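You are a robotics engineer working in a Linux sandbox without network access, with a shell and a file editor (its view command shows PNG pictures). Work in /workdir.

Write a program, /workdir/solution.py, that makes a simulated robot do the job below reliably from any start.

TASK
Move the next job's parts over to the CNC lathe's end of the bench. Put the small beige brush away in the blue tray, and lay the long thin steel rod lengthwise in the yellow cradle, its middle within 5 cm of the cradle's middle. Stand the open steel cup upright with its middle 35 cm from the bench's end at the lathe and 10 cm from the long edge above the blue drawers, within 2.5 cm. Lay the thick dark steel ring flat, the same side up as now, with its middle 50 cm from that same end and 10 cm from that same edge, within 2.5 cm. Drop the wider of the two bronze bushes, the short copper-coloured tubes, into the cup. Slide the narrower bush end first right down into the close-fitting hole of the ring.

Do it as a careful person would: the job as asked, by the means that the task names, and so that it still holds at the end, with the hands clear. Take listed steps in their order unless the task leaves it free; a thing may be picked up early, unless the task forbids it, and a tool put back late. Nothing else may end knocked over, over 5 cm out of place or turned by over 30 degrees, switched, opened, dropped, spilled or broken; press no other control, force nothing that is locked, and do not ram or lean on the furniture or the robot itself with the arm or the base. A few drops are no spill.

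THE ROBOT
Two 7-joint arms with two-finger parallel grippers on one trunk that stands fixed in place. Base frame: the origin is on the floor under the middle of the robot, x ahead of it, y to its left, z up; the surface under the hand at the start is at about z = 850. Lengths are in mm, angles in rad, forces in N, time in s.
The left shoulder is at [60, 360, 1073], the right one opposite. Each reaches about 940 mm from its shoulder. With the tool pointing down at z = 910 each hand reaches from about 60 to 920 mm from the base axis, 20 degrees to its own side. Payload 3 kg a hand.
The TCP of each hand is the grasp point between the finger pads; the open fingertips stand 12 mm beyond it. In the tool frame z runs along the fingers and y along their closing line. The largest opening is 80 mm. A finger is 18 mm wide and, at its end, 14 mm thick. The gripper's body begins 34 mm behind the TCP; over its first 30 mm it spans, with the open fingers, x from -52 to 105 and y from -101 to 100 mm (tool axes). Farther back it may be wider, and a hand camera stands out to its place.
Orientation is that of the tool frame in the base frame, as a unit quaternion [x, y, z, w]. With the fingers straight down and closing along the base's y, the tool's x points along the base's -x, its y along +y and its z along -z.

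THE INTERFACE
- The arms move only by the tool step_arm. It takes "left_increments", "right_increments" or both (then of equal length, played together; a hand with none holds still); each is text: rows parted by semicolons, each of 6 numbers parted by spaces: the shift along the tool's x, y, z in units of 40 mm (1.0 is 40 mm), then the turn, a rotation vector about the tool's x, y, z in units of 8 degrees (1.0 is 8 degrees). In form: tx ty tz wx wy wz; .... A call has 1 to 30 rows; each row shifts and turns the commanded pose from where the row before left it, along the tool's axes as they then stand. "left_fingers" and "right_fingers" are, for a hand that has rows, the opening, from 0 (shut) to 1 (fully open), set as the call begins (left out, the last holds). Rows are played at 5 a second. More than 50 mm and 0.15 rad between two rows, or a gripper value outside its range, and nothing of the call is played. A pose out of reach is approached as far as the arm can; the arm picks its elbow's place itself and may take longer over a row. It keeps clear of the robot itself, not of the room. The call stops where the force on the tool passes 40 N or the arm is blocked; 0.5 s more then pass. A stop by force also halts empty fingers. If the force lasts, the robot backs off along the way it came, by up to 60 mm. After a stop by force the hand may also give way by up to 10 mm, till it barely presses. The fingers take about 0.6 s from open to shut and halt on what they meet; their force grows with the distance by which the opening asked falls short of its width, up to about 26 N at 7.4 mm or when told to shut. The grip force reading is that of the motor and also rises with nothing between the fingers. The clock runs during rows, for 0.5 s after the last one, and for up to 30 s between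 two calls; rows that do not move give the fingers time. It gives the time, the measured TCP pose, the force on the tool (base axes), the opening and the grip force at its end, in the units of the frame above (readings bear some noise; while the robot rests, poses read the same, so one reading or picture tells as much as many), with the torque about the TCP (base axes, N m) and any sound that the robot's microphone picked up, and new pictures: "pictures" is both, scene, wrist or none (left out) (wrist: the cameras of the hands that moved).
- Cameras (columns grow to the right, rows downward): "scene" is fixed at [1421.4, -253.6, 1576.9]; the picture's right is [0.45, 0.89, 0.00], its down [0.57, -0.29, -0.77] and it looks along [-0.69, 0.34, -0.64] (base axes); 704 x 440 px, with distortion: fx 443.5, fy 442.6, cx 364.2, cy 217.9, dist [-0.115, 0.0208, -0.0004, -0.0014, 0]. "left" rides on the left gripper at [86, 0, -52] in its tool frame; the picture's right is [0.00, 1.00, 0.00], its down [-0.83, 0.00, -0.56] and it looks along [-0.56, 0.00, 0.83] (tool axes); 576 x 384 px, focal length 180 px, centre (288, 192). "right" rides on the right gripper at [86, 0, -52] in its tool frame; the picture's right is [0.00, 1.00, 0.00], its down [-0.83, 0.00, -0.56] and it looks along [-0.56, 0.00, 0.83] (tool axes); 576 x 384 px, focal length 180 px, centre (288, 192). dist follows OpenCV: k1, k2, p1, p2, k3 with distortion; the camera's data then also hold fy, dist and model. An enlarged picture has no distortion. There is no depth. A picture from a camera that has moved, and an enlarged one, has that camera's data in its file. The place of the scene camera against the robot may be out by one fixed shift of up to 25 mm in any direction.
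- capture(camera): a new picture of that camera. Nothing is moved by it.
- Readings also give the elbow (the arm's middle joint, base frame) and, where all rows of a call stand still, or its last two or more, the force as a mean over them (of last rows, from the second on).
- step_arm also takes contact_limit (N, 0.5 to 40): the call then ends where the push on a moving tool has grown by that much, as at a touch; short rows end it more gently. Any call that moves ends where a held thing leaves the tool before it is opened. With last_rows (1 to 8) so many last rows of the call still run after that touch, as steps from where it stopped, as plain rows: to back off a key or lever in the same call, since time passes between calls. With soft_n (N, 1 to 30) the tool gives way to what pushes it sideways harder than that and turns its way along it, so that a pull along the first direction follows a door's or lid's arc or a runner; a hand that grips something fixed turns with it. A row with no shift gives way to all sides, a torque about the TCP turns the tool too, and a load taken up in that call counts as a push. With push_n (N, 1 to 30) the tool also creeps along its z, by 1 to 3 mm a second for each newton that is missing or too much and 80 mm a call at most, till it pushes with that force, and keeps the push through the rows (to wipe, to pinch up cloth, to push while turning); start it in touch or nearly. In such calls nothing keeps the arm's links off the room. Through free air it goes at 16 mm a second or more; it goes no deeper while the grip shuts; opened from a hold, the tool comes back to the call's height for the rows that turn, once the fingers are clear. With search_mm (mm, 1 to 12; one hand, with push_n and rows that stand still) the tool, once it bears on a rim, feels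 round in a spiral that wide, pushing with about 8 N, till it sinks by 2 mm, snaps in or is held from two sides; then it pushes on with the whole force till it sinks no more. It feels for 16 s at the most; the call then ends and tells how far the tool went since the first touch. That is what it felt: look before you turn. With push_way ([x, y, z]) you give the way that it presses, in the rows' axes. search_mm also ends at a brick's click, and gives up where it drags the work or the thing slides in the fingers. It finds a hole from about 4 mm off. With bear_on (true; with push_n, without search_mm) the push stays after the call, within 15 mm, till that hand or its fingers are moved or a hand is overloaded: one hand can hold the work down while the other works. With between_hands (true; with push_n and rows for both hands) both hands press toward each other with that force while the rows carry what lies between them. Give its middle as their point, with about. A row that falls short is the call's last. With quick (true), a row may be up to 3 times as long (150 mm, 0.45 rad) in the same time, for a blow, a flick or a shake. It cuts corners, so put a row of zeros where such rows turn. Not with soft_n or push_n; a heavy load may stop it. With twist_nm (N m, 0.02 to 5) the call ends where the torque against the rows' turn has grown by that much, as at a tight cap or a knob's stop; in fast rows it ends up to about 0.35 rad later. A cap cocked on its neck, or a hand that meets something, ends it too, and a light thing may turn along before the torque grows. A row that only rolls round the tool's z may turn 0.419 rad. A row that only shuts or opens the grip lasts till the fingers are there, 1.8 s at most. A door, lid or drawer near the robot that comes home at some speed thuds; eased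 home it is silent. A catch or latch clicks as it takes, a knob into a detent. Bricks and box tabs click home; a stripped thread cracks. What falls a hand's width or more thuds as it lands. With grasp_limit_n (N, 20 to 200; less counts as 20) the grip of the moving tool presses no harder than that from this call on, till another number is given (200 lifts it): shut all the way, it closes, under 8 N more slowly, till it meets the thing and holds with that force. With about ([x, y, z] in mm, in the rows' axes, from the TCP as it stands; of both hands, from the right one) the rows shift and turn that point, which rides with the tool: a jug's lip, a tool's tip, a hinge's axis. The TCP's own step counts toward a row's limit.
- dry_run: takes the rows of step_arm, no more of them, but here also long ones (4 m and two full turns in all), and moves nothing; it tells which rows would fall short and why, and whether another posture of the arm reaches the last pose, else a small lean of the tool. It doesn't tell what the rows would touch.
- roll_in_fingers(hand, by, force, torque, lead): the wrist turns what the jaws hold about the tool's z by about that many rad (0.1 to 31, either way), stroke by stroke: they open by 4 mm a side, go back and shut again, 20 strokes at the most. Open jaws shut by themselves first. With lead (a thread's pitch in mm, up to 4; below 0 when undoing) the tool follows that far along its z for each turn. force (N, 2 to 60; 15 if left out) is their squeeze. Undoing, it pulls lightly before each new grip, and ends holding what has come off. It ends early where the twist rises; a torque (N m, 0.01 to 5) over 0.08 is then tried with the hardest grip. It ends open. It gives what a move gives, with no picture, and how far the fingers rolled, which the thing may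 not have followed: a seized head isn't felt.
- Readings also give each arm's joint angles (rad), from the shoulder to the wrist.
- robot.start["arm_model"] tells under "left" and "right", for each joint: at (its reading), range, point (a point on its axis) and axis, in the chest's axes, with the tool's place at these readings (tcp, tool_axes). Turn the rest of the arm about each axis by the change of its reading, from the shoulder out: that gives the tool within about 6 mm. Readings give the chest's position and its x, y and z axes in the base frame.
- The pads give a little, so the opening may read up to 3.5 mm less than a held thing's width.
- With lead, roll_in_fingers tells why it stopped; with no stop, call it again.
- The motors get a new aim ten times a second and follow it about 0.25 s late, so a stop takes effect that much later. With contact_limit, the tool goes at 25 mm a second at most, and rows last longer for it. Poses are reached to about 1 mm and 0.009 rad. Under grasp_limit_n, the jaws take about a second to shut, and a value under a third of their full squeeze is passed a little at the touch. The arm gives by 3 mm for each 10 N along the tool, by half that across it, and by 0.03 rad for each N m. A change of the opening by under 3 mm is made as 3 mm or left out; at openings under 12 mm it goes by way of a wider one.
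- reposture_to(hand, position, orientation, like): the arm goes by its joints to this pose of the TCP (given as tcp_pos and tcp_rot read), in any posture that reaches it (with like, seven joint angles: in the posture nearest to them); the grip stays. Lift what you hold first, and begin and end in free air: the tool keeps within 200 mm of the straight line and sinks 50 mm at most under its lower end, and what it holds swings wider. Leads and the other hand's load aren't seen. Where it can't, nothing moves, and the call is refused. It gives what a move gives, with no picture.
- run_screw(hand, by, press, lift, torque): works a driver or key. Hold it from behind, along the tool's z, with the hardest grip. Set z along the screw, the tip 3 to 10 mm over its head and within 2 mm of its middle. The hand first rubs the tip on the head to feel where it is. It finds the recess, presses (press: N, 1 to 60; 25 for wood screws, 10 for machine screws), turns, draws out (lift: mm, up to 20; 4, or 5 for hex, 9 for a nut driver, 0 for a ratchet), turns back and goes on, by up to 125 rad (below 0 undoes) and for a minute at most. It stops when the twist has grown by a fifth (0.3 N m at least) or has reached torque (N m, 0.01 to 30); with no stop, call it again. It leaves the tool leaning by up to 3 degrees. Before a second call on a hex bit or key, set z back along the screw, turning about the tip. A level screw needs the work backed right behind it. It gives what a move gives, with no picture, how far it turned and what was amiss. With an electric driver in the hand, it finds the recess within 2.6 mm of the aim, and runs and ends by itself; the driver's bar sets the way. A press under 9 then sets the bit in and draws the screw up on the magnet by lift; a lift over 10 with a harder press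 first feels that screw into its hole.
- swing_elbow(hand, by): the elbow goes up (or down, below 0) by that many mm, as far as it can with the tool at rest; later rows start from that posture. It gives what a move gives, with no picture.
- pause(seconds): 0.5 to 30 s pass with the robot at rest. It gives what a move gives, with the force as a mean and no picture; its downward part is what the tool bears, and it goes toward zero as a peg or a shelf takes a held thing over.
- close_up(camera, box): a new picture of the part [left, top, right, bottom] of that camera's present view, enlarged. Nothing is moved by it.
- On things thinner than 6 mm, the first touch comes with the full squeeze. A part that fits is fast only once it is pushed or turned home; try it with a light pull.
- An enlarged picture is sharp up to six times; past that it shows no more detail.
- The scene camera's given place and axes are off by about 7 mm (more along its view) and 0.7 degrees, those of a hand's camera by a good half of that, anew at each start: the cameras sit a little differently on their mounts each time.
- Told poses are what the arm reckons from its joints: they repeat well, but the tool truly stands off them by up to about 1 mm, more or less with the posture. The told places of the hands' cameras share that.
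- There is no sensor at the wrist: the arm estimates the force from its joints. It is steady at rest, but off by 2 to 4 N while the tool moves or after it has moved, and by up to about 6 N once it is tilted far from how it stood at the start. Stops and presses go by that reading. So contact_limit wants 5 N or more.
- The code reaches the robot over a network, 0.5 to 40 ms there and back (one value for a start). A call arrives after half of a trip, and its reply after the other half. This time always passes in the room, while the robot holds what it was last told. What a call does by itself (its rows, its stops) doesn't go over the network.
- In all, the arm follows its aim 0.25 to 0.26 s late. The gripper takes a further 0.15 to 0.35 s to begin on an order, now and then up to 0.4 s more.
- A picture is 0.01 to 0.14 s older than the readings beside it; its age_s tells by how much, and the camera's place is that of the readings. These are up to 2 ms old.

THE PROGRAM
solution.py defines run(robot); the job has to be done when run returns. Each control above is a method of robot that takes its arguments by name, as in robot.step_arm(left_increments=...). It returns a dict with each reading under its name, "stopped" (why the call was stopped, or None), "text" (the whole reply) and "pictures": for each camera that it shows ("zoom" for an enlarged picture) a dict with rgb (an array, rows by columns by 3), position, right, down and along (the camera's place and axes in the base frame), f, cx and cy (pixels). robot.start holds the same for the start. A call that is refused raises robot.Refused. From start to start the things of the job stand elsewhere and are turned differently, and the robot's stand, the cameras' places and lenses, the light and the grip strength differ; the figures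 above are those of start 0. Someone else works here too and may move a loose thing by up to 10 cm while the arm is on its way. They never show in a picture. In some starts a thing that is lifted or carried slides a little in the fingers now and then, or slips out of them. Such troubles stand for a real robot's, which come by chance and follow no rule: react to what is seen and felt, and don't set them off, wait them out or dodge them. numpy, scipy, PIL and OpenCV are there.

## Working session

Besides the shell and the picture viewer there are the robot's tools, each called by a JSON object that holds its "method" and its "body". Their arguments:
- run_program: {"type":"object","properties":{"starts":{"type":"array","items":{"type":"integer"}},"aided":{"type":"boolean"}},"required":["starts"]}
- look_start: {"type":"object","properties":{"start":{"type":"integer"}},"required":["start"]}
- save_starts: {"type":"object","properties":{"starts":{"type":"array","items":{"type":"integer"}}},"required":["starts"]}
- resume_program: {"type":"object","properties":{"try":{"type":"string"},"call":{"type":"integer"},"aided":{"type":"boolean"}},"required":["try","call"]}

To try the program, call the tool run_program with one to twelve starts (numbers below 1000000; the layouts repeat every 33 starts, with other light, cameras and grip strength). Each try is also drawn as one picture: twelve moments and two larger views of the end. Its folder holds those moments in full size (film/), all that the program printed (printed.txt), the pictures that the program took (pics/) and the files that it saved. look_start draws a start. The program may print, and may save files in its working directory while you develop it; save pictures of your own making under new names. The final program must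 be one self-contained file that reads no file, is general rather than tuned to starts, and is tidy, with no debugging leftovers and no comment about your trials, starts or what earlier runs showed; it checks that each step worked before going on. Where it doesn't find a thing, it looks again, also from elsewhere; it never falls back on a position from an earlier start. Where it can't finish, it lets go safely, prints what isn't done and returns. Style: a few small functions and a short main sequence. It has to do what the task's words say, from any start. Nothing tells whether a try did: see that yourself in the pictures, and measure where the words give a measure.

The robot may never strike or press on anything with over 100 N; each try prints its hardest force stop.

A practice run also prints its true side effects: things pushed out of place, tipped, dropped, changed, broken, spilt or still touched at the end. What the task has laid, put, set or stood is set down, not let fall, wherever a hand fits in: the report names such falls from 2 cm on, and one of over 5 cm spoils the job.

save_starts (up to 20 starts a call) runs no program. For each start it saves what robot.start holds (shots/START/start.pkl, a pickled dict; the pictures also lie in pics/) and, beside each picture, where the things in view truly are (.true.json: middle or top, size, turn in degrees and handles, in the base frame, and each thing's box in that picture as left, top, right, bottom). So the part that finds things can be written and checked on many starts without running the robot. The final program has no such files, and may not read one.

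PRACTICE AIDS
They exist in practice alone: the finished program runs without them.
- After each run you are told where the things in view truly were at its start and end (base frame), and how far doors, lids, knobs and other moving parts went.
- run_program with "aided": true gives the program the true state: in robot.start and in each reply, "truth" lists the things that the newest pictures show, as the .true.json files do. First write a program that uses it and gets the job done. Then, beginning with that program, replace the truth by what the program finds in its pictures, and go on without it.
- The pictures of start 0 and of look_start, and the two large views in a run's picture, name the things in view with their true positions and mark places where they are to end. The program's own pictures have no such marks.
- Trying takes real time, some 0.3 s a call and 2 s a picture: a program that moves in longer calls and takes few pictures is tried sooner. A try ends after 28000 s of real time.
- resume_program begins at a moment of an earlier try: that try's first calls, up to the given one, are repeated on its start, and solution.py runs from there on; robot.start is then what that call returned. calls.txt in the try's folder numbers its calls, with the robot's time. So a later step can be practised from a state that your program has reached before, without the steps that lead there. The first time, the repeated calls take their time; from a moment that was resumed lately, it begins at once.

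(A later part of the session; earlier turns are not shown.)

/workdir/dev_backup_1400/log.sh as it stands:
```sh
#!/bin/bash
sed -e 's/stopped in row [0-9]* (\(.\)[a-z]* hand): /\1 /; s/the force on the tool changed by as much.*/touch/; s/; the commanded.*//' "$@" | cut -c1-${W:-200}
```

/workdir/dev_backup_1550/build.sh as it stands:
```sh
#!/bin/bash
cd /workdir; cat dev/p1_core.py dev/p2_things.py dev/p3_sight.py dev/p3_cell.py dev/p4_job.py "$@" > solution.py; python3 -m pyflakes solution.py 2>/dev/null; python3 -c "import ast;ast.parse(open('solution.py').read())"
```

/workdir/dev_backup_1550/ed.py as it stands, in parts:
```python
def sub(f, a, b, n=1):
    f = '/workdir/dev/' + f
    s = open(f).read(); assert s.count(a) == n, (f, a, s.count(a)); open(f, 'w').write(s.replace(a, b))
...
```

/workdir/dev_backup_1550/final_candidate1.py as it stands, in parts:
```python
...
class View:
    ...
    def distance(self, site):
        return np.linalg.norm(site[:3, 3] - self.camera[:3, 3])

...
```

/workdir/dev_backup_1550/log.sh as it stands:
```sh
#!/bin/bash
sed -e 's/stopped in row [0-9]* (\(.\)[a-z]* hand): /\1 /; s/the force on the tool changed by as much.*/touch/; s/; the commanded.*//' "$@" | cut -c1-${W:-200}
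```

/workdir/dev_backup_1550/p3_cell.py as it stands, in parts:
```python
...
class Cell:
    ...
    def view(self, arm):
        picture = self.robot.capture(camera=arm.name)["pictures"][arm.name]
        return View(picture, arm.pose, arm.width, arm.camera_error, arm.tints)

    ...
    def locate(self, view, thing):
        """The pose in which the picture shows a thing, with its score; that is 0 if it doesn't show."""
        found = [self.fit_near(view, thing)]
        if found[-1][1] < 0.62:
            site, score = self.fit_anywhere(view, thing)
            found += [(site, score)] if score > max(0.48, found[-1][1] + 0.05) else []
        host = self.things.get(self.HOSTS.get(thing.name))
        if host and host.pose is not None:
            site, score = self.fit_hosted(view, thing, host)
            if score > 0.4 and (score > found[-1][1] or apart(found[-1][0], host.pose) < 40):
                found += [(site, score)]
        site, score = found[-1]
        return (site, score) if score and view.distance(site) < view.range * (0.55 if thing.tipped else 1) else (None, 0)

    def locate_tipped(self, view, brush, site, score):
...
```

{"method": "run_program", "body": {"starts": [198,176,178,181,183,199,201,202,203,205], "aided": true}}

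```text
start 198: the program ran to its end; ended at 501 s after 213 calls; force stops 0; side effects: none; picture: runs/037_start198/film.png
truly, at the start (base frame, mm): small hand brush middle [840.0, -150.0, 877.0], turned 0.0 degrees; bush tray top [949.0, 218.0, 854.0], turned 126.0 degrees; long drift middle [796.0, 498.0, 858.0], turned 8.0 degrees; yellow cradle seat top [840.0, -150.0, 877.0], turned -90.0 degrees; steel housing middle [621.0, 160.0, 880.0], turned -159.0 degrees; bench front strip top [695.0, 150.0, 850.0], turned -90.0 degrees; ring gauge middle [750.0, 90.0, 862.0], turned -90.0 degrees; large bronze bush middle [707.0, 175.0, 867.0], turned -16.0 degrees; small bronze bush middle [687.0, 367.0, 867.0], turned -169.0 degrees; ring gauge bore top [750.0, 90.0, 850.0], turned -90.0 degrees; lube button middle [450.0, -562.0, 1078.0], slid to -0.0 (shut 0.0, open 4.0); spindle jog button middle [550.0, -562.0, 1078.0], slid to -0.0 (shut 0.0, open 4.0)
truly, at the end (base frame, mm): small hand brush middle [942.0, 232.0, 871.0], turned -17.0 degrees; bush tray top [949.0, 218.0, 854.0], turned 126.0 degrees; long drift middle [840.0, -143.0, 868.0], turned 90.0 degrees; yellow cradle seat top [839.0, -150.0, 877.0], turned -90.0 degrees; steel housing middle [670.0, -201.0, 880.0], turned 171.0 degrees; bench front strip top [695.0, 150.0, 850.0], turned -90.0 degrees; ring gauge middle [670.0, -47.0, 862.0], turned -92.0 degrees; large bronze bush middle [671.0, -200.0, 875.0], turned -1.0 degrees; small bronze bush middle [670.0, -47.0, 867.0], turned 177.0 degrees; ring gauge bore top [670.0, -47.0, 850.0], turned -92.0 degrees; lube button middle [450.0, -562.0, 1078.0], slid to -0.0 (shut 0.0, open 4.0); turret index button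 middle [650.0, -562.0, 1078.0], slid to -0.0 (shut 0.0, open 4.0)
truly, parts that move: lube button slides from 0 (shut) to 4 (open) mm: -0 at the start, -0 to -0 on the way, -0 at the end; spindle jog button slides from 0 (shut) to 4 (open) mm: -0 at the start, -0 to -0 on the way, -0 at the end; right bench drawer slides from 0 (shut) to 400 (open) mm: 0 at the start, 0 to 0 on the way, 0 at the end; mode dial turns from -30 (shut) to 30 (open) degrees: 30 at the start, 30 to 30 on the way, 30 at the end; cycle stop button slides from 0 (shut) to 4 (open) mm: -0 at the start, -0 to -0 on the way, -0 at the end; left bench drawer slides from 0 (shut) to 400 (open) mm: 0 at the start, 0 to 0 on the way, 0 at the end; kitchen scale tare button slides from 0 (shut) to 2 (open) mm: -0 at the start, -0 to -0 on the way, -0 at the end; turret index button slides from 0 (shut) to 4 (open) mm: -0 at the start, -0 to -0 on the way, -0 at the end

start 176: the program ran to its end; ended at 470 s after 205 calls; force stops 0; side effects: none; picture: runs/037_start176/film.png
truly, at the start (base frame, mm): small hand brush middle [790.0, -200.0, 877.0], turned 0.0 degrees; bush tray top [940.0, 254.0, 854.0], turned 127.0 degrees; long drift middle [709.0, 402.0, 858.0], turned -179.0 degrees; yellow cradle seat top [790.0, -200.0, 877.0], turned -90.0 degrees; steel housing middle [564.0, 167.0, 880.0], turned 93.0 degrees; bench front strip top [645.0, 100.0, 850.0], turned -90.0 degrees; ring gauge middle [584.0, -128.0, 862.0], turned 90.0 degrees; large bronze bush middle [692.0, 222.0, 867.0], turned 50.0 degrees; small bronze bush middle [636.0, 132.0, 867.0], turned -5.0 degrees; ring gauge bore top [584.0, -128.0, 850.0], turned 90.0 degrees; yellow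 cradle middle [790.0, -200.0, 881.0], turned -90.0 degrees; work light switch middle [610.0, -607.0, 1208.0], turned to 30.0 degrees (shut -30.0, open 30.0); lathe emergency stop middle [440.0, -595.0, 1205.0], slid to 0.0 (shut 0.0, open 7.0); turret index button middle [600.0, -612.0, 1078.0], slid to -0.0 (shut 0.0, open 4.0); spindle jog button middle [500.0, -612.0, 1078.0], slid to -0.0 (shut 0.0, open 4.0); chuck button middle [700.0, -612.0, 1078.0], slid to -0.0 (shut 0.0, open 4.0)
truly, at the end (base frame, mm): small hand brush middle [937.0, 271.0, 871.0], turned 151.0 degrees; bush tray top [940.0, 254.0, 854.0], turned 127.0 degrees; long drift middle [789.0, -205.0, 868.0], turned -90.0 degrees; yellow cradle seat top [790.0, -200.0, 877.0], turned -90.0 degrees; steel housing middle [621.0, -244.0, 880.0], turned 77.0 degrees; bench front strip top [645.0, 100.0, 850.0], turned -90.0 degrees; ring gauge middle [620.0, -88.0, 862.0], turned 105.0 degrees; large bronze bush middle [622.0, -244.0, 875.0], turned 63.0 degrees; small bronze bush middle [619.0, -88.0, 867.0], turned -4.0 degrees; ring gauge bore top [620.0, -88.0, 850.0], turned 105.0 degrees; lube button middle [400.0, -612.0, 1078.0], slid to -0.0 (shut 0.0, open 4.0); lathe emergency stop middle [440.0, -595.0, 1205.0], slid to 0.0 (shut 0.0, open 7.0); spindle jog button middle [500.0, -612.0, 1078.0], slid to -0.0 (shut 0.0, open 4.0); turret index button middle [600.0, -612.0, 1078.0], slid to -0.0 (shut 0.0, open 4.0); work light switch middle [610.0, -607.0, 1208.0], turned to 30.0 degrees (shut -30.0, open 30.0); chuck button middle [700.0, -612.0, 1078.0], slid to -0.0 (shut 0.0, open 4.0)
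truly, parts that move: work light switch turns from -30 (shut) to 30 (open) degrees: 30 at the start, 30 to 30 on the way, 30 at the end; lathe emergency stop slides from 0 (shut) to 7 (open) mm: 0 at the start, 0 to 0 on the way, 0 at the end; turret index button slides from 0 (shut) to 4 (open) mm: -0 at the start, -0 to -0 on the way, -0 at the end; spindle jog button slides from 0 (shut) to 4 (open) mm: -0 at the start, -0 to -0 on the way, -0 at the end; chuck button slides from 0 (shut) to 4 (open) mm: -0 at the start, -0 to -0 on the way, -0 at the end; right bench drawer slides from 0 (shut) to 400 (open) mm: 0 at the start, 0 to 0 on the way, 0 at the end; lube button slides from 0 (shut) to 4 (open) mm: -0 at the start, -0 to -0 on the way, -0 at the end; kitchen scale tare button slides from 0 (shut) to 2 (open) mm: -0 at the start, -0 to -0 on the way, -0 at the end

start 178: the program ran to its end; ended at 461 s after 206 calls; force stops 0; side effects: none; picture: runs/037_start178/film.png
truly, at the start (base frame, mm): small hand brush middle [790.0, -250.0, 877.0], turned 0.0 degrees; bush tray top [899.0, 81.0, 854.0], turned 9.0 degrees; long drift middle [634.0, 449.0, 858.0], turned 70.0 degrees; yellow cradle seat top [790.0, -250.0, 877.0], turned -90.0 degrees; steel housing middle [572.0, 27.0, 880.0], turned 5.0 degrees; bench front strip top [645.0, 50.0, 850.0], turned -90.0 degrees; ring gauge middle [562.0, -92.0, 862.0], turned 17.0 degrees; large bronze bush middle [679.0, -2.0, 867.0], turned 134.0 degrees; small bronze bush middle [543.0, 97.0, 867.0], turned 89.0 degrees; ring gauge bore top [562.0, -92.0, 850.0], turned 17.0 degrees; yellow cradle middle [790.0, -250.0, 881.0], turned -90.0 degrees; work light switch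 middle [610.0, -657.0, 1208.0], turned to 30.0 degrees (shut -30.0, open 30.0); turret index button middle [600.0, -662.0, 1078.0], slid to -0.0 (shut 0.0, open 4.0); chuck button middle [700.0, -662.0, 1078.0], slid to -0.0 (shut 0.0, open 4.0); speed dial middle [750.0, -657.0, 1208.0], turned to 0.0 degrees (shut -50.0, open 50.0); right bench drawer middle [697.0, -267.0, 734.0], slid to 0.0 (shut 0.0, open 400.0)
truly, at the end (base frame, mm): small hand brush middle [885.0, 70.0, 871.0], turned 178.0 degrees; bush tray top [899.0, 81.0, 854.0], turned 9.0 degrees; long drift middle [789.0, -254.0, 868.0], turned -90.0 degrees; yellow cradle seat top [790.0, -250.0, 877.0], turned -90.0 degrees; steel housing middle [622.0, -295.0, 880.0], turned -54.0 degrees; bench front strip top [645.0, 50.0, 850.0], turned -90.0 degrees; ring gauge middle [615.0, -147.0, 862.0], turned 17.0 degrees; large bronze bush middle [621.0, -294.0, 875.0], turned 73.0 degrees; small bronze bush middle [615.0, -147.0, 867.0], turned 59.0 degrees; ring gauge bore top [615.0, -147.0, 850.0], turned 17.0 degrees; lathe emergency stop middle [440.0, -645.0, 1205.0], slid to 0.0 (shut 0.0, open 7.0); lube button middle [400.0, -662.0, 1078.0], slid to -0.0 (shut 0.0, open 4.0); spindle jog button middle [500.0, -662.0, 1078.0], slid to -0.0 (shut 0.0, open 4.0); turret index button middle [600.0, -662.0, 1078.0], slid to -0.0 (shut 0.0, open 4.0); work light switch middle [610.0, -657.0, 1208.0], turned to 30.0 degrees (shut -30.0, open 30.0)
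truly, parts that move: work light switch turns from -30 (shut) to 30 (open) degrees: 30 at the start, 30 to 30 on the way, 30 at the end; turret index button slides from 0 (shut) to 4 (open) mm: -0 at the start, -0 to -0 on the way, -0 at the end; chuck button slides from 0 (shut) to 4 (open) mm: -0 at the start, -0 to -0 on the way, -0 at the end; speed dial turns from -50 (shut) to 50 (open) degrees: 0 at the start, 0 to 0 on the way, 0 at the end; right bench drawer slides from 0 (shut) to 400 (open) mm: 0 at the start, 0 to 0 on the way, 0 at the end; spindle jog button slides from 0 (shut) to 4 (open) mm: -0 at the start, -0 to -0 on the way, -0 at the end; lathe emergency stop slides from 0 (shut) to 7 (open) mm: 0 at the start, 0 to 0 on the way, 0 at the end; lube button slides from 0 (shut) to 4 (open) mm: -0 at the start, -0 to -0 on the way, -0 at the end
Trying again, as the brush was lost on the way.
Trying again, as the rod was lost on the way.

start 181: the program ran to its end; ended at 555 s after 243 calls; force stops 0; side effects: none; picture: runs/037_start181/film.png
truly, at the start (base frame, mm): small hand brush middle [790.0, -250.0, 877.0], turned 0.0 degrees; bush tray top [956.0, 160.0, 854.0], turned -133.0 degrees; long drift middle [557.0, 296.0, 858.0], turned 70.0 degrees; yellow cradle seat top [790.0, -250.0, 877.0], turned -90.0 degrees; steel housing middle [576.0, -65.0, 880.0], turned -129.0 degrees; bench front strip top [645.0, 50.0, 850.0], turned -90.0 degrees; ring gauge middle [745.0, 95.0, 862.0], turned 35.0 degrees; large bronze bush middle [757.0, 274.0, 867.0], turned -42.0 degrees; small bronze bush middle [646.0, 270.0, 867.0], turned 132.0 degrees; ring gauge bore top [745.0, 95.0, 850.0], turned 35.0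 degrees; yellow cradle middle [790.0, -250.0, 881.0], turned -90.0 degrees; work light switch middle [610.0, -657.0, 1208.0], turned to 30.0 degrees (shut -30.0, open 30.0); lathe emergency stop middle [440.0, -645.0, 1205.0], slid to 0.0 (shut 0.0, open 7.0); turret index button middle [600.0, -662.0, 1078.0], slid to -0.0 (shut 0.0, open 4.0); spindle jog button middle [500.0, -662.0, 1078.0], slid to -0.0 (shut 0.0, open 4.0); speed dial middle [750.0, -657.0, 1208.0], turned to 0.0 degrees (shut -50.0, open 50.0)
truly, at the end (base frame, mm): small hand brush middle [942.0, 140.0, 871.0], turned 180.0 degrees; bush tray top [956.0, 159.0, 854.0], turned -132.0 degrees; long drift middle [790.0, -253.0, 868.0], turned 90.0 degrees; yellow cradle seat top [790.0, -250.0, 877.0], turned -90.0 degrees; steel housing middle [621.0, -303.0, 880.0], turned -158.0 degrees; bench front strip top [645.0, 50.0, 850.0], turned -90.0 degrees; ring gauge middle [613.0, -156.0, 862.0], turned 38.0 degrees; large bronze bush middle [622.0, -304.0, 875.0], turned -102.0 degrees; small bronze bush middle [613.0, -156.0, 867.0], turned 85.0 degrees; ring gauge bore top [613.0, -156.0, 850.0], turned 38.0 degrees; lathe emergency stop middle [440.0, -645.0, 1205.0], slid to 0.0 (shut 0.0, open 7.0); lube button middle [400.0, -662.0, 1078.0], slid to -0.0 (shut 0.0, open 4.0); spindle jog button middle [500.0, -662.0, 1078.0], slid to -0.0 (shut 0.0, open 4.0); turret index button middle [600.0, -662.0, 1078.0], slid to -0.0 (shut 0.0, open 4.0); work light switch middle [610.0, -657.0, 1208.0], turned to 30.0 degrees (shut -30.0, open 30.0)
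truly, parts that move: work light switch turns from -30 (shut) to 30 (open) degrees: 30 at the start, 30 to 30 on the way, 30 at the end; lathe emergency stop slides from 0 (shut) to 7 (open) mm: 0 at the start, 0 to 0 on the way, 0 at the end; turret index button slides from 0 (shut) to 4 (open) mm: -0 at the start, -0 to -0 on the way, -0 at the end; spindle jog button slides from 0 (shut) to 4 (open) mm: -0 at the start, -0 to -0 on the way, -0 at the end; speed dial turns from -50 (shut) to 50 (open) degrees: 0 at the start, 0 to 0 on the way, 0 at the end; right bench drawer slides from 0 (shut) to 400 (open) mm: 0 at the start, 0 to 0 on the way, 0 at the end; chuck button slides from 0 (shut) to 4 (open) mm: -0 at the start, -0 to -0 on the way, -0 at the end; lube button slides from 0 (shut) to 4 (open) mm: -0 at the start, -0 to -0 on the way, -0 at the end
Trying again, as the rod was lost on the way.
Trying again, as the narrow bush does not go in.

start 183: the program ran to its end; ended at 519 s after 228 calls; force stops 0; side effects: none; picture: runs/037_start183/film.png
truly, at the start (base frame, mm): small hand brush middle [840.0, -200.0, 877.0], turned 0.0 degrees; bush tray top [916.0, 279.0, 854.0], turned 99.0 degrees; long drift middle [733.0, 261.0, 858.0], turned 88.0 degrees; yellow cradle seat top [840.0, -200.0, 877.0], turned -90.0 degrees; steel housing middle [632.0, -58.0, 880.0], turned 160.0 degrees; bench front strip top [695.0, 100.0, 850.0], turned -90.0 degrees; ring gauge middle [794.0, 4.0, 862.0], turned 179.0 degrees; large bronze bush middle [658.0, 276.0, 867.0], turned -104.0 degrees; small bronze bush middle [613.0, 352.0, 867.0], turned 162.0 degrees; ring gauge bore top [794.0, 4.0, 850.0], turned 179.0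 degrees; yellow cradle middle [840.0, -200.0, 881.0], turned -90.0 degrees; work light switch middle [660.0, -607.0, 1208.0], turned to 30.0 degrees (shut -30.0, open 30.0); turret index button middle [650.0, -612.0, 1078.0], slid to -0.0 (shut 0.0, open 4.0); right bench drawer middle [747.0, -217.0, 734.0], slid to 0.0 (shut 0.0, open 400.0); chuck button middle [750.0, -612.0, 1078.0], slid to -0.0 (shut 0.0, open 4.0); lathe emergency stop middle [490.0, -595.0, 1205.0], slid to 0.0 (shut 0.0, open 7.0)
truly, at the end (base frame, mm): small hand brush middle [920.0, 279.0, 871.0], turned 3.0 degrees; bush tray top [916.0, 279.0, 854.0], turned 99.0 degrees; long drift middle [840.0, -193.0, 868.0], turned 90.0 degrees; yellow cradle seat top [837.0, -200.0, 877.0], turned -90.0 degrees; steel housing middle [671.0, -248.0, 880.0], turned 145.0 degrees; bench front strip top [695.0, 100.0, 850.0], turned -90.0 degrees; ring gauge middle [671.0, -92.0, 862.0], turned 119.0 degrees; large bronze bush middle [671.0, -248.0, 875.0], turned -119.0 degrees; small bronze bush middle [671.0, -92.0, 867.0], turned 151.0 degrees; ring gauge bore top [671.0, -92.0, 850.0], turned 119.0 degrees; lube button middle [450.0, -612.0, 1078.0], slid to -0.0 (shut 0.0, open 4.0); lathe emergency stop middle [490.0, -595.0, 1205.0], slid to 0.0 (shut 0.0, open 7.0); spindle jog button middle [550.0, -612.0, 1078.0], slid to -0.0 (shut 0.0, open 4.0); main switch middle [490.0, -609.0, 1408.0], turned to 45.0 degrees (shut -45.0, open 45.0); turret index button middle [650.0, -612.0, 1078.0], slid to -0.0 (shut 0.0, open 4.0); work light switch middle [660.0, -607.0, 1208.0], turned to 30.0 degrees (shut -30.0, open 30.0)
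truly, parts that move: work light switch turns from -30 (shut) to 30 (open) degrees: 30 at the start, 30 to 30 on the way, 30 at the end; turret index button slides from 0 (shut) to 4 (open) mm: -0 at the start, -0 to -0 on the way, -0 at the end; right bench drawer slides from 0 (shut) to 400 (open) mm: 0 at the start, 0 to 0 on the way, 0 at the end; chuck button slides from 0 (shut) to 4 (open) mm: -0 at the start, -0 to -0 on the way, -0 at the end; lathe emergency stop slides from 0 (shut) to 7 (open) mm: 0 at the start, 0 to 0 on the way, 0 at the end; spindle jog button slides from 0 (shut) to 4 (open) mm: -0 at the start, -0 to -0 on the way, -0 at the end; lube button slides from 0 (shut) to 4 (open) mm: -0 at the start, -0 to -0 on the way, -0 at the end; main switch turns from -45 (shut) to 45 (open) degrees: 45 at the start, 45 to 45 on the way, 45 at the end

start 199: the program ran to its end; ended at 626 s after 281 calls; force stops 0; side effects: none; picture: runs/037_start199/film.png
truly, at the start (base frame, mm): small hand brush middle [790.0, -250.0, 877.0], turned 0.0 degrees; bush tray top [847.0, 39.0, 854.0], turned -169.0 degrees; long drift middle [680.0, 359.0, 858.0], turned 120.0 degrees; yellow cradle seat top [790.0, -250.0, 877.0], turned -90.0 degrees; steel housing middle [593.0, -34.0, 880.0], turned 121.0 degrees; bench front strip top [645.0, 50.0, 850.0], turned -90.0 degrees; ring gauge middle [593.0, -174.0, 862.0], turned 34.0 degrees; large bronze bush middle [598.0, 181.0, 867.0], turned 81.0 degrees; small bronze bush middle [580.0, 110.0, 867.0], turned -90.0 degrees; ring gauge bore top [593.0, -174.0, 850.0], turned 34.0 degrees; blue bush tray middle [847.0, 39.0, 865.0], turned -169.0 degrees; yellow cradle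 middle [790.0, -250.0, 881.0], turned -90.0 degrees; lathe emergency stop middle [440.0, -645.0, 1205.0], slid to 0.0 (shut 0.0, open 7.0); work light switch middle [610.0, -657.0, 1208.0], turned to 30.0 degrees (shut -30.0, open 30.0)
truly, at the end (base frame, mm): small hand brush middle [832.0, 46.0, 871.0], turned 35.0 degrees; bush tray top [847.0, 39.0, 854.0], turned -169.0 degrees; long drift middle [790.0, -241.0, 868.0], turned 90.0 degrees; yellow cradle seat top [790.0, -250.0, 877.0], turned -90.0 degrees; steel housing middle [623.0, -296.0, 880.0], turned 91.0 degrees; bench front strip top [645.0, 50.0, 850.0], turned -90.0 degrees; ring gauge middle [616.0, -149.0, 862.0], turned 49.0 degrees; large bronze bush middle [623.0, -298.0, 875.0], turned 36.0 degrees; small bronze bush middle [616.0, -149.0, 867.0], turned -121.0 degrees; ring gauge bore top [616.0, -149.0, 850.0], turned 49.0 degrees; lathe emergency stop middle [440.0, -645.0, 1205.0], slid to 0.0 (shut 0.0, open 7.0); lube button middle [400.0, -662.0, 1078.0], slid to -0.0 (shut 0.0, open 4.0); spindle jog button middle [500.0, -662.0, 1078.0], slid to -0.0 (shut 0.0, open 4.0); turret index button middle [600.0, -662.0, 1078.0], slid to -0.0 (shut 0.0, open 4.0); work light switch middle [610.0, -657.0, 1208.0], turned to 30.0 degrees (shut -30.0, open 30.0); main switch middle [440.0, -659.0, 1408.0], turned to 45.0 degrees (shut -45.0, open 45.0)
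truly, parts that move: lathe emergency stop slides from 0 (shut) to 7 (open) mm: 0 at the start, 0 to 0 on the way, 0 at the end; work light switch turns from -30 (shut) to 30 (open) degrees: 30 at the start, 30 to 30 on the way, 30 at the end; right bench drawer slides from 0 (shut) to 400 (open) mm: 0 at the start, 0 to 0 on the way, 0 at the end; turret index button slides from 0 (shut) to 4 (open) mm: -0 at the start, -0 to -0 on the way, -0 at the end; chuck button slides from 0 (shut) to 4 (open) mm: -0 at the start, -0 to -0 on the way, -0 at the end; spindle jog button slides from 0 (shut) to 4 (open) mm: -0 at the start, -0 to -0 on the way, -0 at the end; lube button slides from 0 (shut) to 4 (open) mm: -0 at the start, -0 to -0 on the way, -0 at the end; main switch turns from -45 (shut) to 45 (open) degrees: 45 at the start, 45 to 45 on the way, 45 at the end
Trying again, as the narrow bush does not go in.
Trying again, as the narrow bush does not go in.
Trying again, as the narrow bush does not go in.

start 201: the program ran to its end; ended at 540 s after 247 calls; force stops 0; side effects: none; picture: runs/037_start201/film.png
truly, at the start (base frame, mm): small hand brush middle [840.0, -200.0, 877.0], turned 0.0 degrees; bush tray top [972.0, 321.0, 854.0], turned 52.0 degrees; long drift middle [785.0, 338.0, 858.0], turned -102.0 degrees; yellow cradle seat top [840.0, -200.0, 877.0], turned -90.0 degrees; steel housing middle [639.0, -35.0, 880.0], turned -170.0 degrees; bench front strip top [695.0, 100.0, 850.0], turned -90.0 degrees; ring gauge middle [738.0, 27.0, 862.0], turned 6.0 degrees; large bronze bush middle [680.0, 313.0, 867.0], turned -42.0 degrees; small bronze bush middle [615.0, 220.0, 867.0], turned -91.0 degrees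; ring gauge bore top [738.0, 27.0, 850.0], turned 6.0 degrees; yellow cradle middle [840.0, -200.0, 881.0], turned -90.0 degrees; speed dial middle [800.0, -607.0, 1208.0], turned to 0.0 degrees (shut -50.0, open 50.0); turret index button middle [650.0, -612.0, 1078.0], slid to -0.0 (shut 0.0, open 4.0); chuck button middle [750.0, -612.0, 1078.0], slid to -0.0 (shut 0.0, open 4.0); cycle stop button middle [850.0, -612.0, 1078.0], slid to -0.0 (shut 0.0, open 4.0)
truly, at the end (base frame, mm): small hand brush middle [958.0, 301.0, 871.0], turned -175.0 degrees; bush tray top [972.0, 321.0, 854.0], turned 52.0 degrees; long drift middle [841.0, -208.0, 868.0], turned -90.0 degrees; yellow cradle seat top [839.0, -200.0, 877.0], turned -90.0 degrees; steel housing middle [669.0, -247.0, 880.0], turned 175.0 degrees; bench front strip top [695.0, 100.0, 850.0], turned -90.0 degrees; ring gauge middle [672.0, -91.0, 862.0], turned 21.0 degrees; large bronze bush middle [669.0, -248.0, 875.0], turned -87.0 degrees; small bronze bush middle [672.0, -91.0, 867.0], turned -86.0 degrees; ring gauge bore top [672.0, -91.0, 850.0], turned 21.0 degrees; lube button middle [450.0, -612.0, 1078.0], slid to -0.0 (shut 0.0, open 4.0); spindle jog button middle [550.0, -612.0, 1078.0], slid to -0.0 (shut 0.0, open 4.0); turret index button middle [650.0, -612.0, 1078.0], slid to -0.0 (shut 0.0, open 4.0)
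truly, parts that move: speed dial turns from -50 (shut) to 50 (open) degrees: 0 at the start, 0 to 0 on the way, 0 at the end; turret index button slides from 0 (shut) to 4 (open) mm: -0 at the start, -0 to -0 on the way, -0 at the end; chuck button slides from 0 (shut) to 4 (open) mm: -0 at the start, -0 to -0 on the way, -0 at the end; cycle stop button slides from 0 (shut) to 4 (open) mm: -0 at the start, -0 to -0 on the way, -0 at the end; right bench drawer slides from 0 (shut) to 400 (open) mm: 0 at the start, 0 to 0 on the way, 0 at the end; lube button slides from 0 (shut) to 4 (open) mm: -0 at the start, -0 to -0 on the way, -0 at the end; kitchen scale tare button slides from 0 (shut) to 2 (open) mm: -0 at the start, -0 to -0 on the way, -0 at the end; left bench drawer slides from 0 (shut) to 400 (open) mm: 0 at the start, 0 to 0 on the way, 0 at the end

start 202: the program ran to its end; ended at 609 s after 272 calls; force stops 0; side effects: none; picture: runs/037_start202/film.png
truly, at the start (base frame, mm): small hand brush middle [790.0, -200.0, 877.0], turned 0.0 degrees; bush tray top [811.0, 349.0, 854.0], turned -94.0 degrees; long drift middle [604.0, 326.0, 858.0], turned -31.0 degrees; yellow cradle seat top [790.0, -200.0, 877.0], turned -90.0 degrees; steel housing middle [637.0, -136.0, 880.0], turned 126.0 degrees; bench front strip top [645.0, 100.0, 850.0], turned -90.0 degrees; ring gauge middle [765.0, 52.0, 862.0], turned -100.0 degrees; large bronze bush middle [617.0, 69.0, 867.0], turned -134.0 degrees; small bronze bush middle [573.0, 137.0, 867.0], turned 46.0 degrees; ring gauge bore top [765.0, 52.0, 850.0], turned -100.0 degrees; yellow cradle middle [790.0, -200.0, 881.0], turned -90.0 degrees; spindle jog button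 middle [500.0, -612.0, 1078.0], slid to -0.0 (shut 0.0, open 4.0)
truly, at the end (base frame, mm): small hand brush middle [810.0, 348.0, 871.0], turned 51.0 degrees; bush tray top [811.0, 349.0, 854.0], turned -94.0 degrees; long drift middle [790.0, -190.0, 868.0], turned 90.0 degrees; yellow cradle seat top [790.0, -200.0, 877.0], turned -90.0 degrees; steel housing middle [620.0, -247.0, 880.0], turned 125.0 degrees; bench front strip top [645.0, 100.0, 850.0], turned -90.0 degrees; ring gauge middle [617.0, -92.0, 862.0], turned -115.0 degrees; large bronze bush middle [614.0, -245.0, 875.0], turned 159.0 degrees; small bronze bush middle [617.0, -92.0, 867.0], turned 46.0 degrees; ring gauge bore top [617.0, -92.0, 850.0], turned -115.0 degrees; lube button middle [400.0, -612.0, 1078.0], slid to -0.0 (shut 0.0, open 4.0); spindle jog button middle [500.0, -612.0, 1078.0], slid to -0.0 (shut 0.0, open 4.0); turret index button middle [600.0, -612.0, 1078.0], slid to -0.0 (shut 0.0, open 4.0); work light switch middle [610.0, -607.0, 1208.0], turned to 30.0 degrees (shut -30.0, open 30.0); chuck button middle [700.0, -612.0, 1078.0], slid to -0.0 (shut 0.0, open 4.0)
truly, parts that move: spindle jog button slides from 0 (shut) to 4 (open) mm: -0 at the start, -0 to -0 on the way, -0 at the end; turret index button slides from 0 (shut) to 4 (open) mm: -0 at the start, -0 to -0 on the way, -0 at the end; chuck button slides from 0 (shut) to 4 (open) mm: -0 at the start, -0 to -0 on the way, -0 at the end; work light switch turns from -30 (shut) to 30 (open) degrees: 30 at the start, 30 to 30 on the way, 30 at the end; cycle stop button slides from 0 (shut) to 4 (open) mm: -0 at the start, -0 to -0 on the way, -0 at the end; lube button slides from 0 (shut) to 4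 (open) mm: -0 at the start, -0 to -0 on the way, -0 at the end; left bench drawer slides from 0 (shut) to 400 (open) mm: 0 at the start, 0 to 0 on the way, 0 at the end; kitchen scale tare button slides from 0 (shut) to 2 (open) mm: -0 at the start, -0 to -0 on the way, -0 at the end
Trying again, as the rod was lost on the way.
Trying again, as the wide bush was lost on the way.

start 203: the program ran to its end; ended at 569 s after 254 calls; force stops 0; side effects: none; picture: runs/037_start203/film.png
truly, at the start (base frame, mm): small hand brush middle [790.0, -250.0, 877.0], turned 0.0 degrees; bush tray top [859.0, 78.0, 854.0], turned -83.0 degrees; long drift middle [768.0, 446.0, 858.0], turned 12.0 degrees; yellow cradle seat top [790.0, -250.0, 877.0], turned -90.0 degrees; steel housing middle [625.0, -221.0, 880.0], turned -4.0 degrees; bench front strip top [645.0, 50.0, 850.0], turned -90.0 degrees; ring gauge middle [700.0, -10.0, 862.0], turned -90.0 degrees; large bronze bush middle [718.0, 281.0, 867.0], turned 139.0 degrees; small bronze bush middle [645.0, 194.0, 867.0], turned 168.0 degrees; ring gauge bore top [700.0, -10.0, 850.0], turned -90.0 degrees; lathe emergency stop middle [440.0, -645.0, 1205.0], slid to 0.0 (shut 0.0, open 7.0); spindle jog button middle [500.0, -662.0, 1078.0], slid to -0.0 (shut 0.0, open 4.0); yellow cradle middle [790.0, -250.0, 881.0], turned -90.0 degrees; turret index button middle [600.0, -662.0, 1078.0], slid to -0.0 (shut 0.0, open 4.0); lube button middle [400.0, -662.0, 1078.0], slid to -0.0 (shut 0.0, open 4.0); work light switch middle [610.0, -657.0, 1208.0], turned to 30.0 degrees (shut -30.0, open 30.0)
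truly, at the end (base frame, mm): small hand brush middle [862.0, 78.0, 871.0], turned 0.0 degrees; bush tray top [859.0, 78.0, 854.0], turned -83.0 degrees; long drift middle [791.0, -239.0, 868.0], turned 90.0 degrees; yellow cradle seat top [790.0, -250.0, 877.0], turned -90.0 degrees; steel housing middle [620.0, -298.0, 880.0], turned -18.0 degrees; bench front strip top [645.0, 50.0, 850.0], turned -90.0 degrees; ring gauge middle [611.0, -155.0, 862.0], turned -102.0 degrees; large bronze bush middle [619.0, -299.0, 875.0], turned 80.0 degrees; small bronze bush middle [611.0, -155.0, 867.0], turned 121.0 degrees; ring gauge bore top [611.0, -155.0, 850.0], turned -102.0 degrees; lathe emergency stop middle [440.0, -645.0, 1205.0], slid to 0.0 (shut 0.0, open 7.0); lube button middle [400.0, -662.0, 1078.0], slid to -0.0 (shut 0.0, open 4.0); spindle jog button middle [500.0, -662.0, 1078.0], slid to -0.0 (shut 0.0, open 4.0); turret index button middle [600.0, -662.0, 1078.0], slid to -0.0 (shut 0.0, open 4.0); work light switch middle [610.0, -657.0, 1208.0], turned to 30.0 degrees (shut -30.0, open 30.0)
truly, parts that move: lathe emergency stop slides from 0 (shut) to 7 (open) mm: 0 at the start, 0 to 0 on the way, 0 at the end; spindle jog button slides from 0 (shut) to 4 (open) mm: -0 at the start, -0 to -0 on the way, -0 at the end; turret index button slides from 0 (shut) to 4 (open) mm: -0 at the start, -0 to -0 on the way, -0 at the end; lube button slides from 0 (shut) to 4 (open) mm: -0 at the start, -0 to -0 on the way, -0 at the end; work light switch turns from -30 (shut) to 30 (open) degrees: 30 at the start, 30 to 30 on the way, 30 at the end; right bench drawer slides from 0 (shut) to 400 (open) mm: 0 at the start, 0 to 0 on the way, 0 at the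 end; chuck button slides from 0 (shut) to 4 (open) mm: -0 at the start, -0 to -0 on the way, -0 at the end; kitchen scale tare button slides from 0 (shut) to 2 (open) mm: -0 at the start, -0 to -0 on the way, -0 at the end
Trying again, as the narrow bush does not go in.

start 205: the program ran to its end; ended at 869 s after 364 calls; force stops 0; side effects: none; picture: runs/037_start205/film.png
truly, at the start (base frame, mm): small hand brush middle [790.0, -200.0, 877.0], turned 0.0 degrees; bush tray top [927.0, 325.0, 854.0], turned 16.0 degrees; long drift middle [557.0, 264.0, 858.0], turned 87.0 degrees; yellow cradle seat top [790.0, -200.0, 877.0], turned -90.0 degrees; steel housing middle [580.0, -16.0, 880.0], turned 124.0 degrees; bench front strip top [645.0, 100.0, 850.0], turned -90.0 degrees; ring gauge middle [700.0, 40.0, 862.0], turned -90.0 degrees; large bronze bush middle [638.0, 180.0, 867.0], turned -31.0 degrees; small bronze bush middle [616.0, 75.0, 867.0], turned -146.0 degrees; ring gauge bore top [700.0, 40.0, 850.0], turned -90.0 degrees; work light switch middle [610.0, -607.0, 1208.0], turned to 30.0 degrees (shut -30.0, open 30.0); yellow cradle middle [790.0, -200.0, 881.0], turned -90.0 degrees; lathe emergency stop middle [440.0, -595.0, 1205.0], slid to 0.0 (shut 0.0, open 7.0); turret index button middle [600.0, -612.0, 1078.0], slid to -0.0 (shut 0.0, open 4.0); spindle jog button middle [500.0, -612.0, 1078.0], slid to -0.0 (shut 0.0, open 4.0); chuck button middle [700.0, -612.0, 1078.0], slid to -0.0 (shut 0.0, open 4.0)
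truly, at the end (base frame, mm): small hand brush middle [909.0, 319.0, 871.0], turned -164.0 degrees; bush tray top [927.0, 325.0, 854.0], turned 16.0 degrees; long drift middle [790.0, -192.0, 868.0], turned 90.0 degrees; yellow cradle seat top [790.0, -200.0, 877.0], turned -90.0 degrees; steel housing middle [620.0, -245.0, 880.0], turned 109.0 degrees; bench front strip top [645.0, 100.0, 850.0], turned -90.0 degrees; ring gauge middle [615.0, -98.0, 862.0], turned -73.0 degrees; large bronze bush middle [618.0, -244.0, 875.0], turned -74.0 degrees; small bronze bush middle [615.0, -98.0, 867.0], turned -176.0 degrees; ring gauge bore top [615.0, -98.0, 850.0], turned -73.0 degrees; lube button middle [400.0, -612.0, 1078.0], slid to -0.0 (shut 0.0, open 4.0); lathe emergency stop middle [440.0, -595.0, 1205.0], slid to 0.0 (shut 0.0, open 7.0); spindle jog button middle [500.0, -612.0, 1078.0], slid to -0.0 (shut 0.0, open 4.0); turret index button middle [600.0, -612.0, 1078.0], slid to -0.0 (shut 0.0, open 4.0); work light switch middle [610.0, -607.0, 1208.0], turned to 30.0 degrees (shut -30.0, open 30.0); main switch middle [440.0, -609.0, 1408.0], turned to 45.0 degrees (shut -45.0, open 45.0)
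truly, parts that move: work light switch turns from -30 (shut) to 30 (open) degrees: 30 at the start, 30 to 30 on the way, 30 at the end; lathe emergency stop slides from 0 (shut) to 7 (open) mm: 0 at the start, 0 to 0 on the way, 0 at the end; turret index button slides from 0 (shut) to 4 (open) mm: -0 at the start, -0 to -0 on the way, -0 at the end; spindle jog button slides from 0 (shut) to 4 (open) mm: -0 at the start, -0 to -0 on the way, -0 at the end; chuck button slides from 0 (shut) to 4 (open) mm: -0 at the start, -0 to -0 on the way, -0 at the end; cycle stop button slides from 0 (shut) to 4 (open) mm: -0 at the start, -0 to -0 on the way, -0 at the end; lube button slides from 0 (shut) to 4 (open) mm: -0 at the start, -0 to -0 on the way, -0 at the end; main switch turns from -45 (shut) to 45 (open) degrees: 45 at the start, 45 to 45 on the way, 45 at the end
Trying again, as the brush was lost on the way.
Trying again, as the wide bush was lost on the way.
```

```bash
cd /workdir; cat dev/ed.py; python3 - <<'E'
import sys; sys.path.insert(0,'dev')
from ed import *
sub('p3_cell.py','''        return (site, score) if score and view.distance(site) < view.range * (0.55 if thing.tipped else 1) else (None, 0)
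''','''        sight = view.range * (0.55 if thing.tipped else 1)
        return (site, score) if score and view.distance(site) < sight else (None, 0)
''')
E
grep -h corner runs/037_*/log.txt; echo; sed -n '/^narrow bush/,$p' runs/037_start199/log.txt | W=190 dev/log.sh
```

```text
def sub(f, a, b, n=1):
    f = '/workdir/dev/' + f
    s = open(f).read(); assert s.count(a) == n, (f, a, s.count(a)); open(f, 'w').write(s.replace(a, b))
def span(f, a, b, new):
    f = '/workdir/dev/' + f
    s = open(f).read(); assert s.count(a) == 1, (f, a, s.count(a)); i = s.index(a); j = s.index(b, i) if b else len(s)
    open(f, 'w').write(s[:i] + new + s[j:])
corner [ 522.022 -595.861   -0.008] (522.0, -600.0)
corner [ 519.755 -592.855   -0.004] (522.0, -600.0)
corner [ 521.001 -645.375    0.002] (522.0, -650.0)
corner [ 521.302 -645.708    0.002] (522.0, -650.0)
corner [ 520.501 -652.491    0.01 ] (522.0, -650.0)
corner [ 522.998 -652.636    0.006] (522.0, -650.0)
corner [ 569.    -590.439   -0.   ] (572.0, -600.0)
corner [ 570.661 -597.235    0.001] (572.0, -600.0)
corner [ 571.77  -553.043    0.003] (572.0, -550.0)
corner [ 568.703 -550.811   -0.004] (572.0, -550.0)
corner [ 525.661 -644.945    0.006] (522.0, -650.0)
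corner [ 521.632 -645.51     0.001] (522.0, -650.0)
corner [ 570.86  -594.024    0.005] (572.0, -600.0)
corner [ 571.856 -596.692    0.002] (572.0, -600.0)
corner [ 515.755 -608.736    0.004] (522.0, -600.0)
corner [ 520.851 -597.642    0.002] (522.0, -600.0)
corner [ 518.691 -647.58     0.004] (522.0, -650.0)
corner [ 520.814 -648.486    0.003] (522.0, -650.0)
corner [ 518.275 -601.637    0.005] (522.0, -600.0)
corner [ 520.265 -596.19     0.001] (522.0, -600.0)

narrow bush left direct slide_in [578.3  109.83 880.    -0.52  -0.    -0.  ] [ 0.  0. 30.  0. -0. -0.]
    [144] look l NARR 0.8 [ 0.7 -0.3  0. ]
    [146] look l NARR 0.8 [ 0.6 -0.8  0. ]
    [153] look l RING 0.7 [0.1 1.6 0. ] | HELD [0.6 0.2 0. ] tilt 0 w 31.4
      [155] stop [602.6, -155.7, 909.2] [-1.2, -0.8, -1.7] 31.4 l touch
      [156] stop [602.6, -155.7, 909.2] [-0.7, -0.8, -1.1] 31.4 l touch
      [158] stop [615.5, -148.0, 904.0] [0.3, -1.4, -1.9] 31.4 l touch
   slide depth 1.4
Trying again, as the narrow bush does not go in.
    [161] look l HELD [ 0.6  0.3 -0.3] tilt 0 w 31.4
      [163] stop [652.3, 0.1, 880.3] [-0.3, 0.1, 0.6] 31.4 l touch
      [164] stop [651.4, 0.1, 880.3] [-0.2, 0.3, 0.1] 31.4 l touch
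    [168] look l NARR 0.8 [ 0.1 -1.3  0. ]
narrow bush left direct slide_in [650.66  -0.12 880.    -0.52  -0.    -0.  ] [ 0.  0. 30.  0. -0. -0.]
    [170] look l NARR 0.81 [ 0.4 -1.1  0. ]
    [172] look l NARR 0.79 [ 0.2 -1.4  0. ]
    [178] look l RING 0.72 [-0.4  0.9  0. ] | HELD [ 1.1 -0.2  0.7] tilt 0 w 31.4
      [180] stop [598.4, -157.8, 908.4] [-1.2, -0.3, -0.3] 31.4 l touch
      [181] stop [597.4, -158.0, 908.5] [-1.4, -0.1, -0.3] 31.4 l touch
      [183] stop [611.2, -150.6, 904.5] [-1.2, -0.8, 0.8] 31.4 l touch
   slide depth 0.2
Trying again, as the narrow bush does not go in.
    [186] look l HELD [0.7 0.4 0.8] tilt 0 w 31.4
      [188] stop [651.9, 0.3, 879.7] [0.4, -1.2, -0.6] 31.4 l touch
      [189] stop [651.9, 0.3, 879.7] [0.2, -1.1, -0.2] 31.4 l touch
    [193] look l NARR 0.8 [ 0.5 -0.7  0. ]
narrow bush left direct slide_in [651.32   0.45 880.    -0.52  -0.    -0.  ] [ 0.  0. 30.  0. -0. -0.]
    [195] look l NARR 0.8 [ 0.7 -0.4  0. ]
    [197] look l NARR 0.79 [ 0.9 -0.4  0. ]
    [203] look l RING 0.71 [-0.2  0.9  0. ] | HELD [-0.4  0.8 -0.8] tilt 1 w 31.4
      [205] stop [593.1, -161.1, 909.5] [-0.3, 0.2, 0.6] 31.4 l touch
      [206] stop [593.4, -161.0, 909.5] [-1.0, 0.4, 0.4] 31.4 l touch
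      [208] stop [606.4, -153.0, 904.6] [0.4, 0.3, -1.2] 31.4 l touch
   slide depth 1.1
Trying again, as the narrow bush does not go in.
    [211] look l HELD [-0.   0.1 -1.1] tilt 0 w 31.4
      [213] stop [652.1, 0.9, 880.9] [0.4, -1.6, -0.2] 31.4 l touch
      [214] stop [651.6, 0.8, 880.9] [0.5, -1.4, -0.4] 31.4 l touch
    [218] look l NARR 0.8 [ 0.2 -1.   0. ]
ring right direct None [ 593.23 -129.53  869.5     0.52   -0.     -0.  ] [ 0.  26.6 19.5  0.  -0.  -0. ]
    [222] look r RING 0.75 [-1.2 -0.   0. ]
    [224] look r RING 0.74 [-0.1 -0.1  0. ]
    [230] look r HELD [ 0.2 -0.4  0. ] tilt 0 w 26.4
      [232] stop [608.0, -122.8, 869.5] [0.3, -0.8, -7.3] 26.4 r touch
      [233] stop [608.0, -122.4, 869.5] [-0.1, -0.8, -5.1] 26.4 r touch
    [237] look r RING 0.75 [-1.1  0.2  0. ]
narrow bush left direct slide_in [650.97   0.78 880.    -0.52  -0.    -0.  ] [ 0.  0. 30.  0. -0. -0.]
    [241] look l NARR 0.8 [-0.2 -0.5  0. ]
    [243] look l NARR 0.79 [ 0.6 -0.9  0. ]
    [249] look l RING 0.7 [-0.8  1.   0. ] | HELD [-0.1 -0.3  0.3] tilt 1 w 31.4
      [251] stop [602.8, -156.8, 908.3] [-2.2, 0.2, 0.1] 31.4 l touch
      [252] stop [602.6, -156.5, 908.3] [-2.1, 0.5, 0.3] 31.4 l touch
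   slide depth 15.1
    [261] look l NARR 0.84 [-1.7 -0.  -0.5]
    [264] look l BRUS 0.57 [-1.7  0.3  0.  -0. ]
    [268] look r ROD 0.52 [-0.2  0.7  0.  -0. ]
    [270] look r rod 0.5 [-53.9   1.3   0.   -0. ] | CUP 0.58 [0.3 0.1 0. ]
    [272] look r RING 0.6 [-0.7  2.5  0. ]
    [274] look r rod 0.49 [-57.6   1.5   0.   -0. ] | WIDE 0.74 [-0.7  0.8  0. ]
    [276] look r NARR 0.9 [ 0.6 -0.7  0. ]
END {'brush': ([832.0, 46.0, 871.0], 35.0, 0), 'tray': ([847.0, 39.0, 854.0], -169.0, None), 'rod': ([790.0, -241.0, 868.0], 90.0, 0), 'cup': ([623.0, -296.0, 880.0], 91.0, 0), 'strip': ([64
real 1645 cpu 72
```

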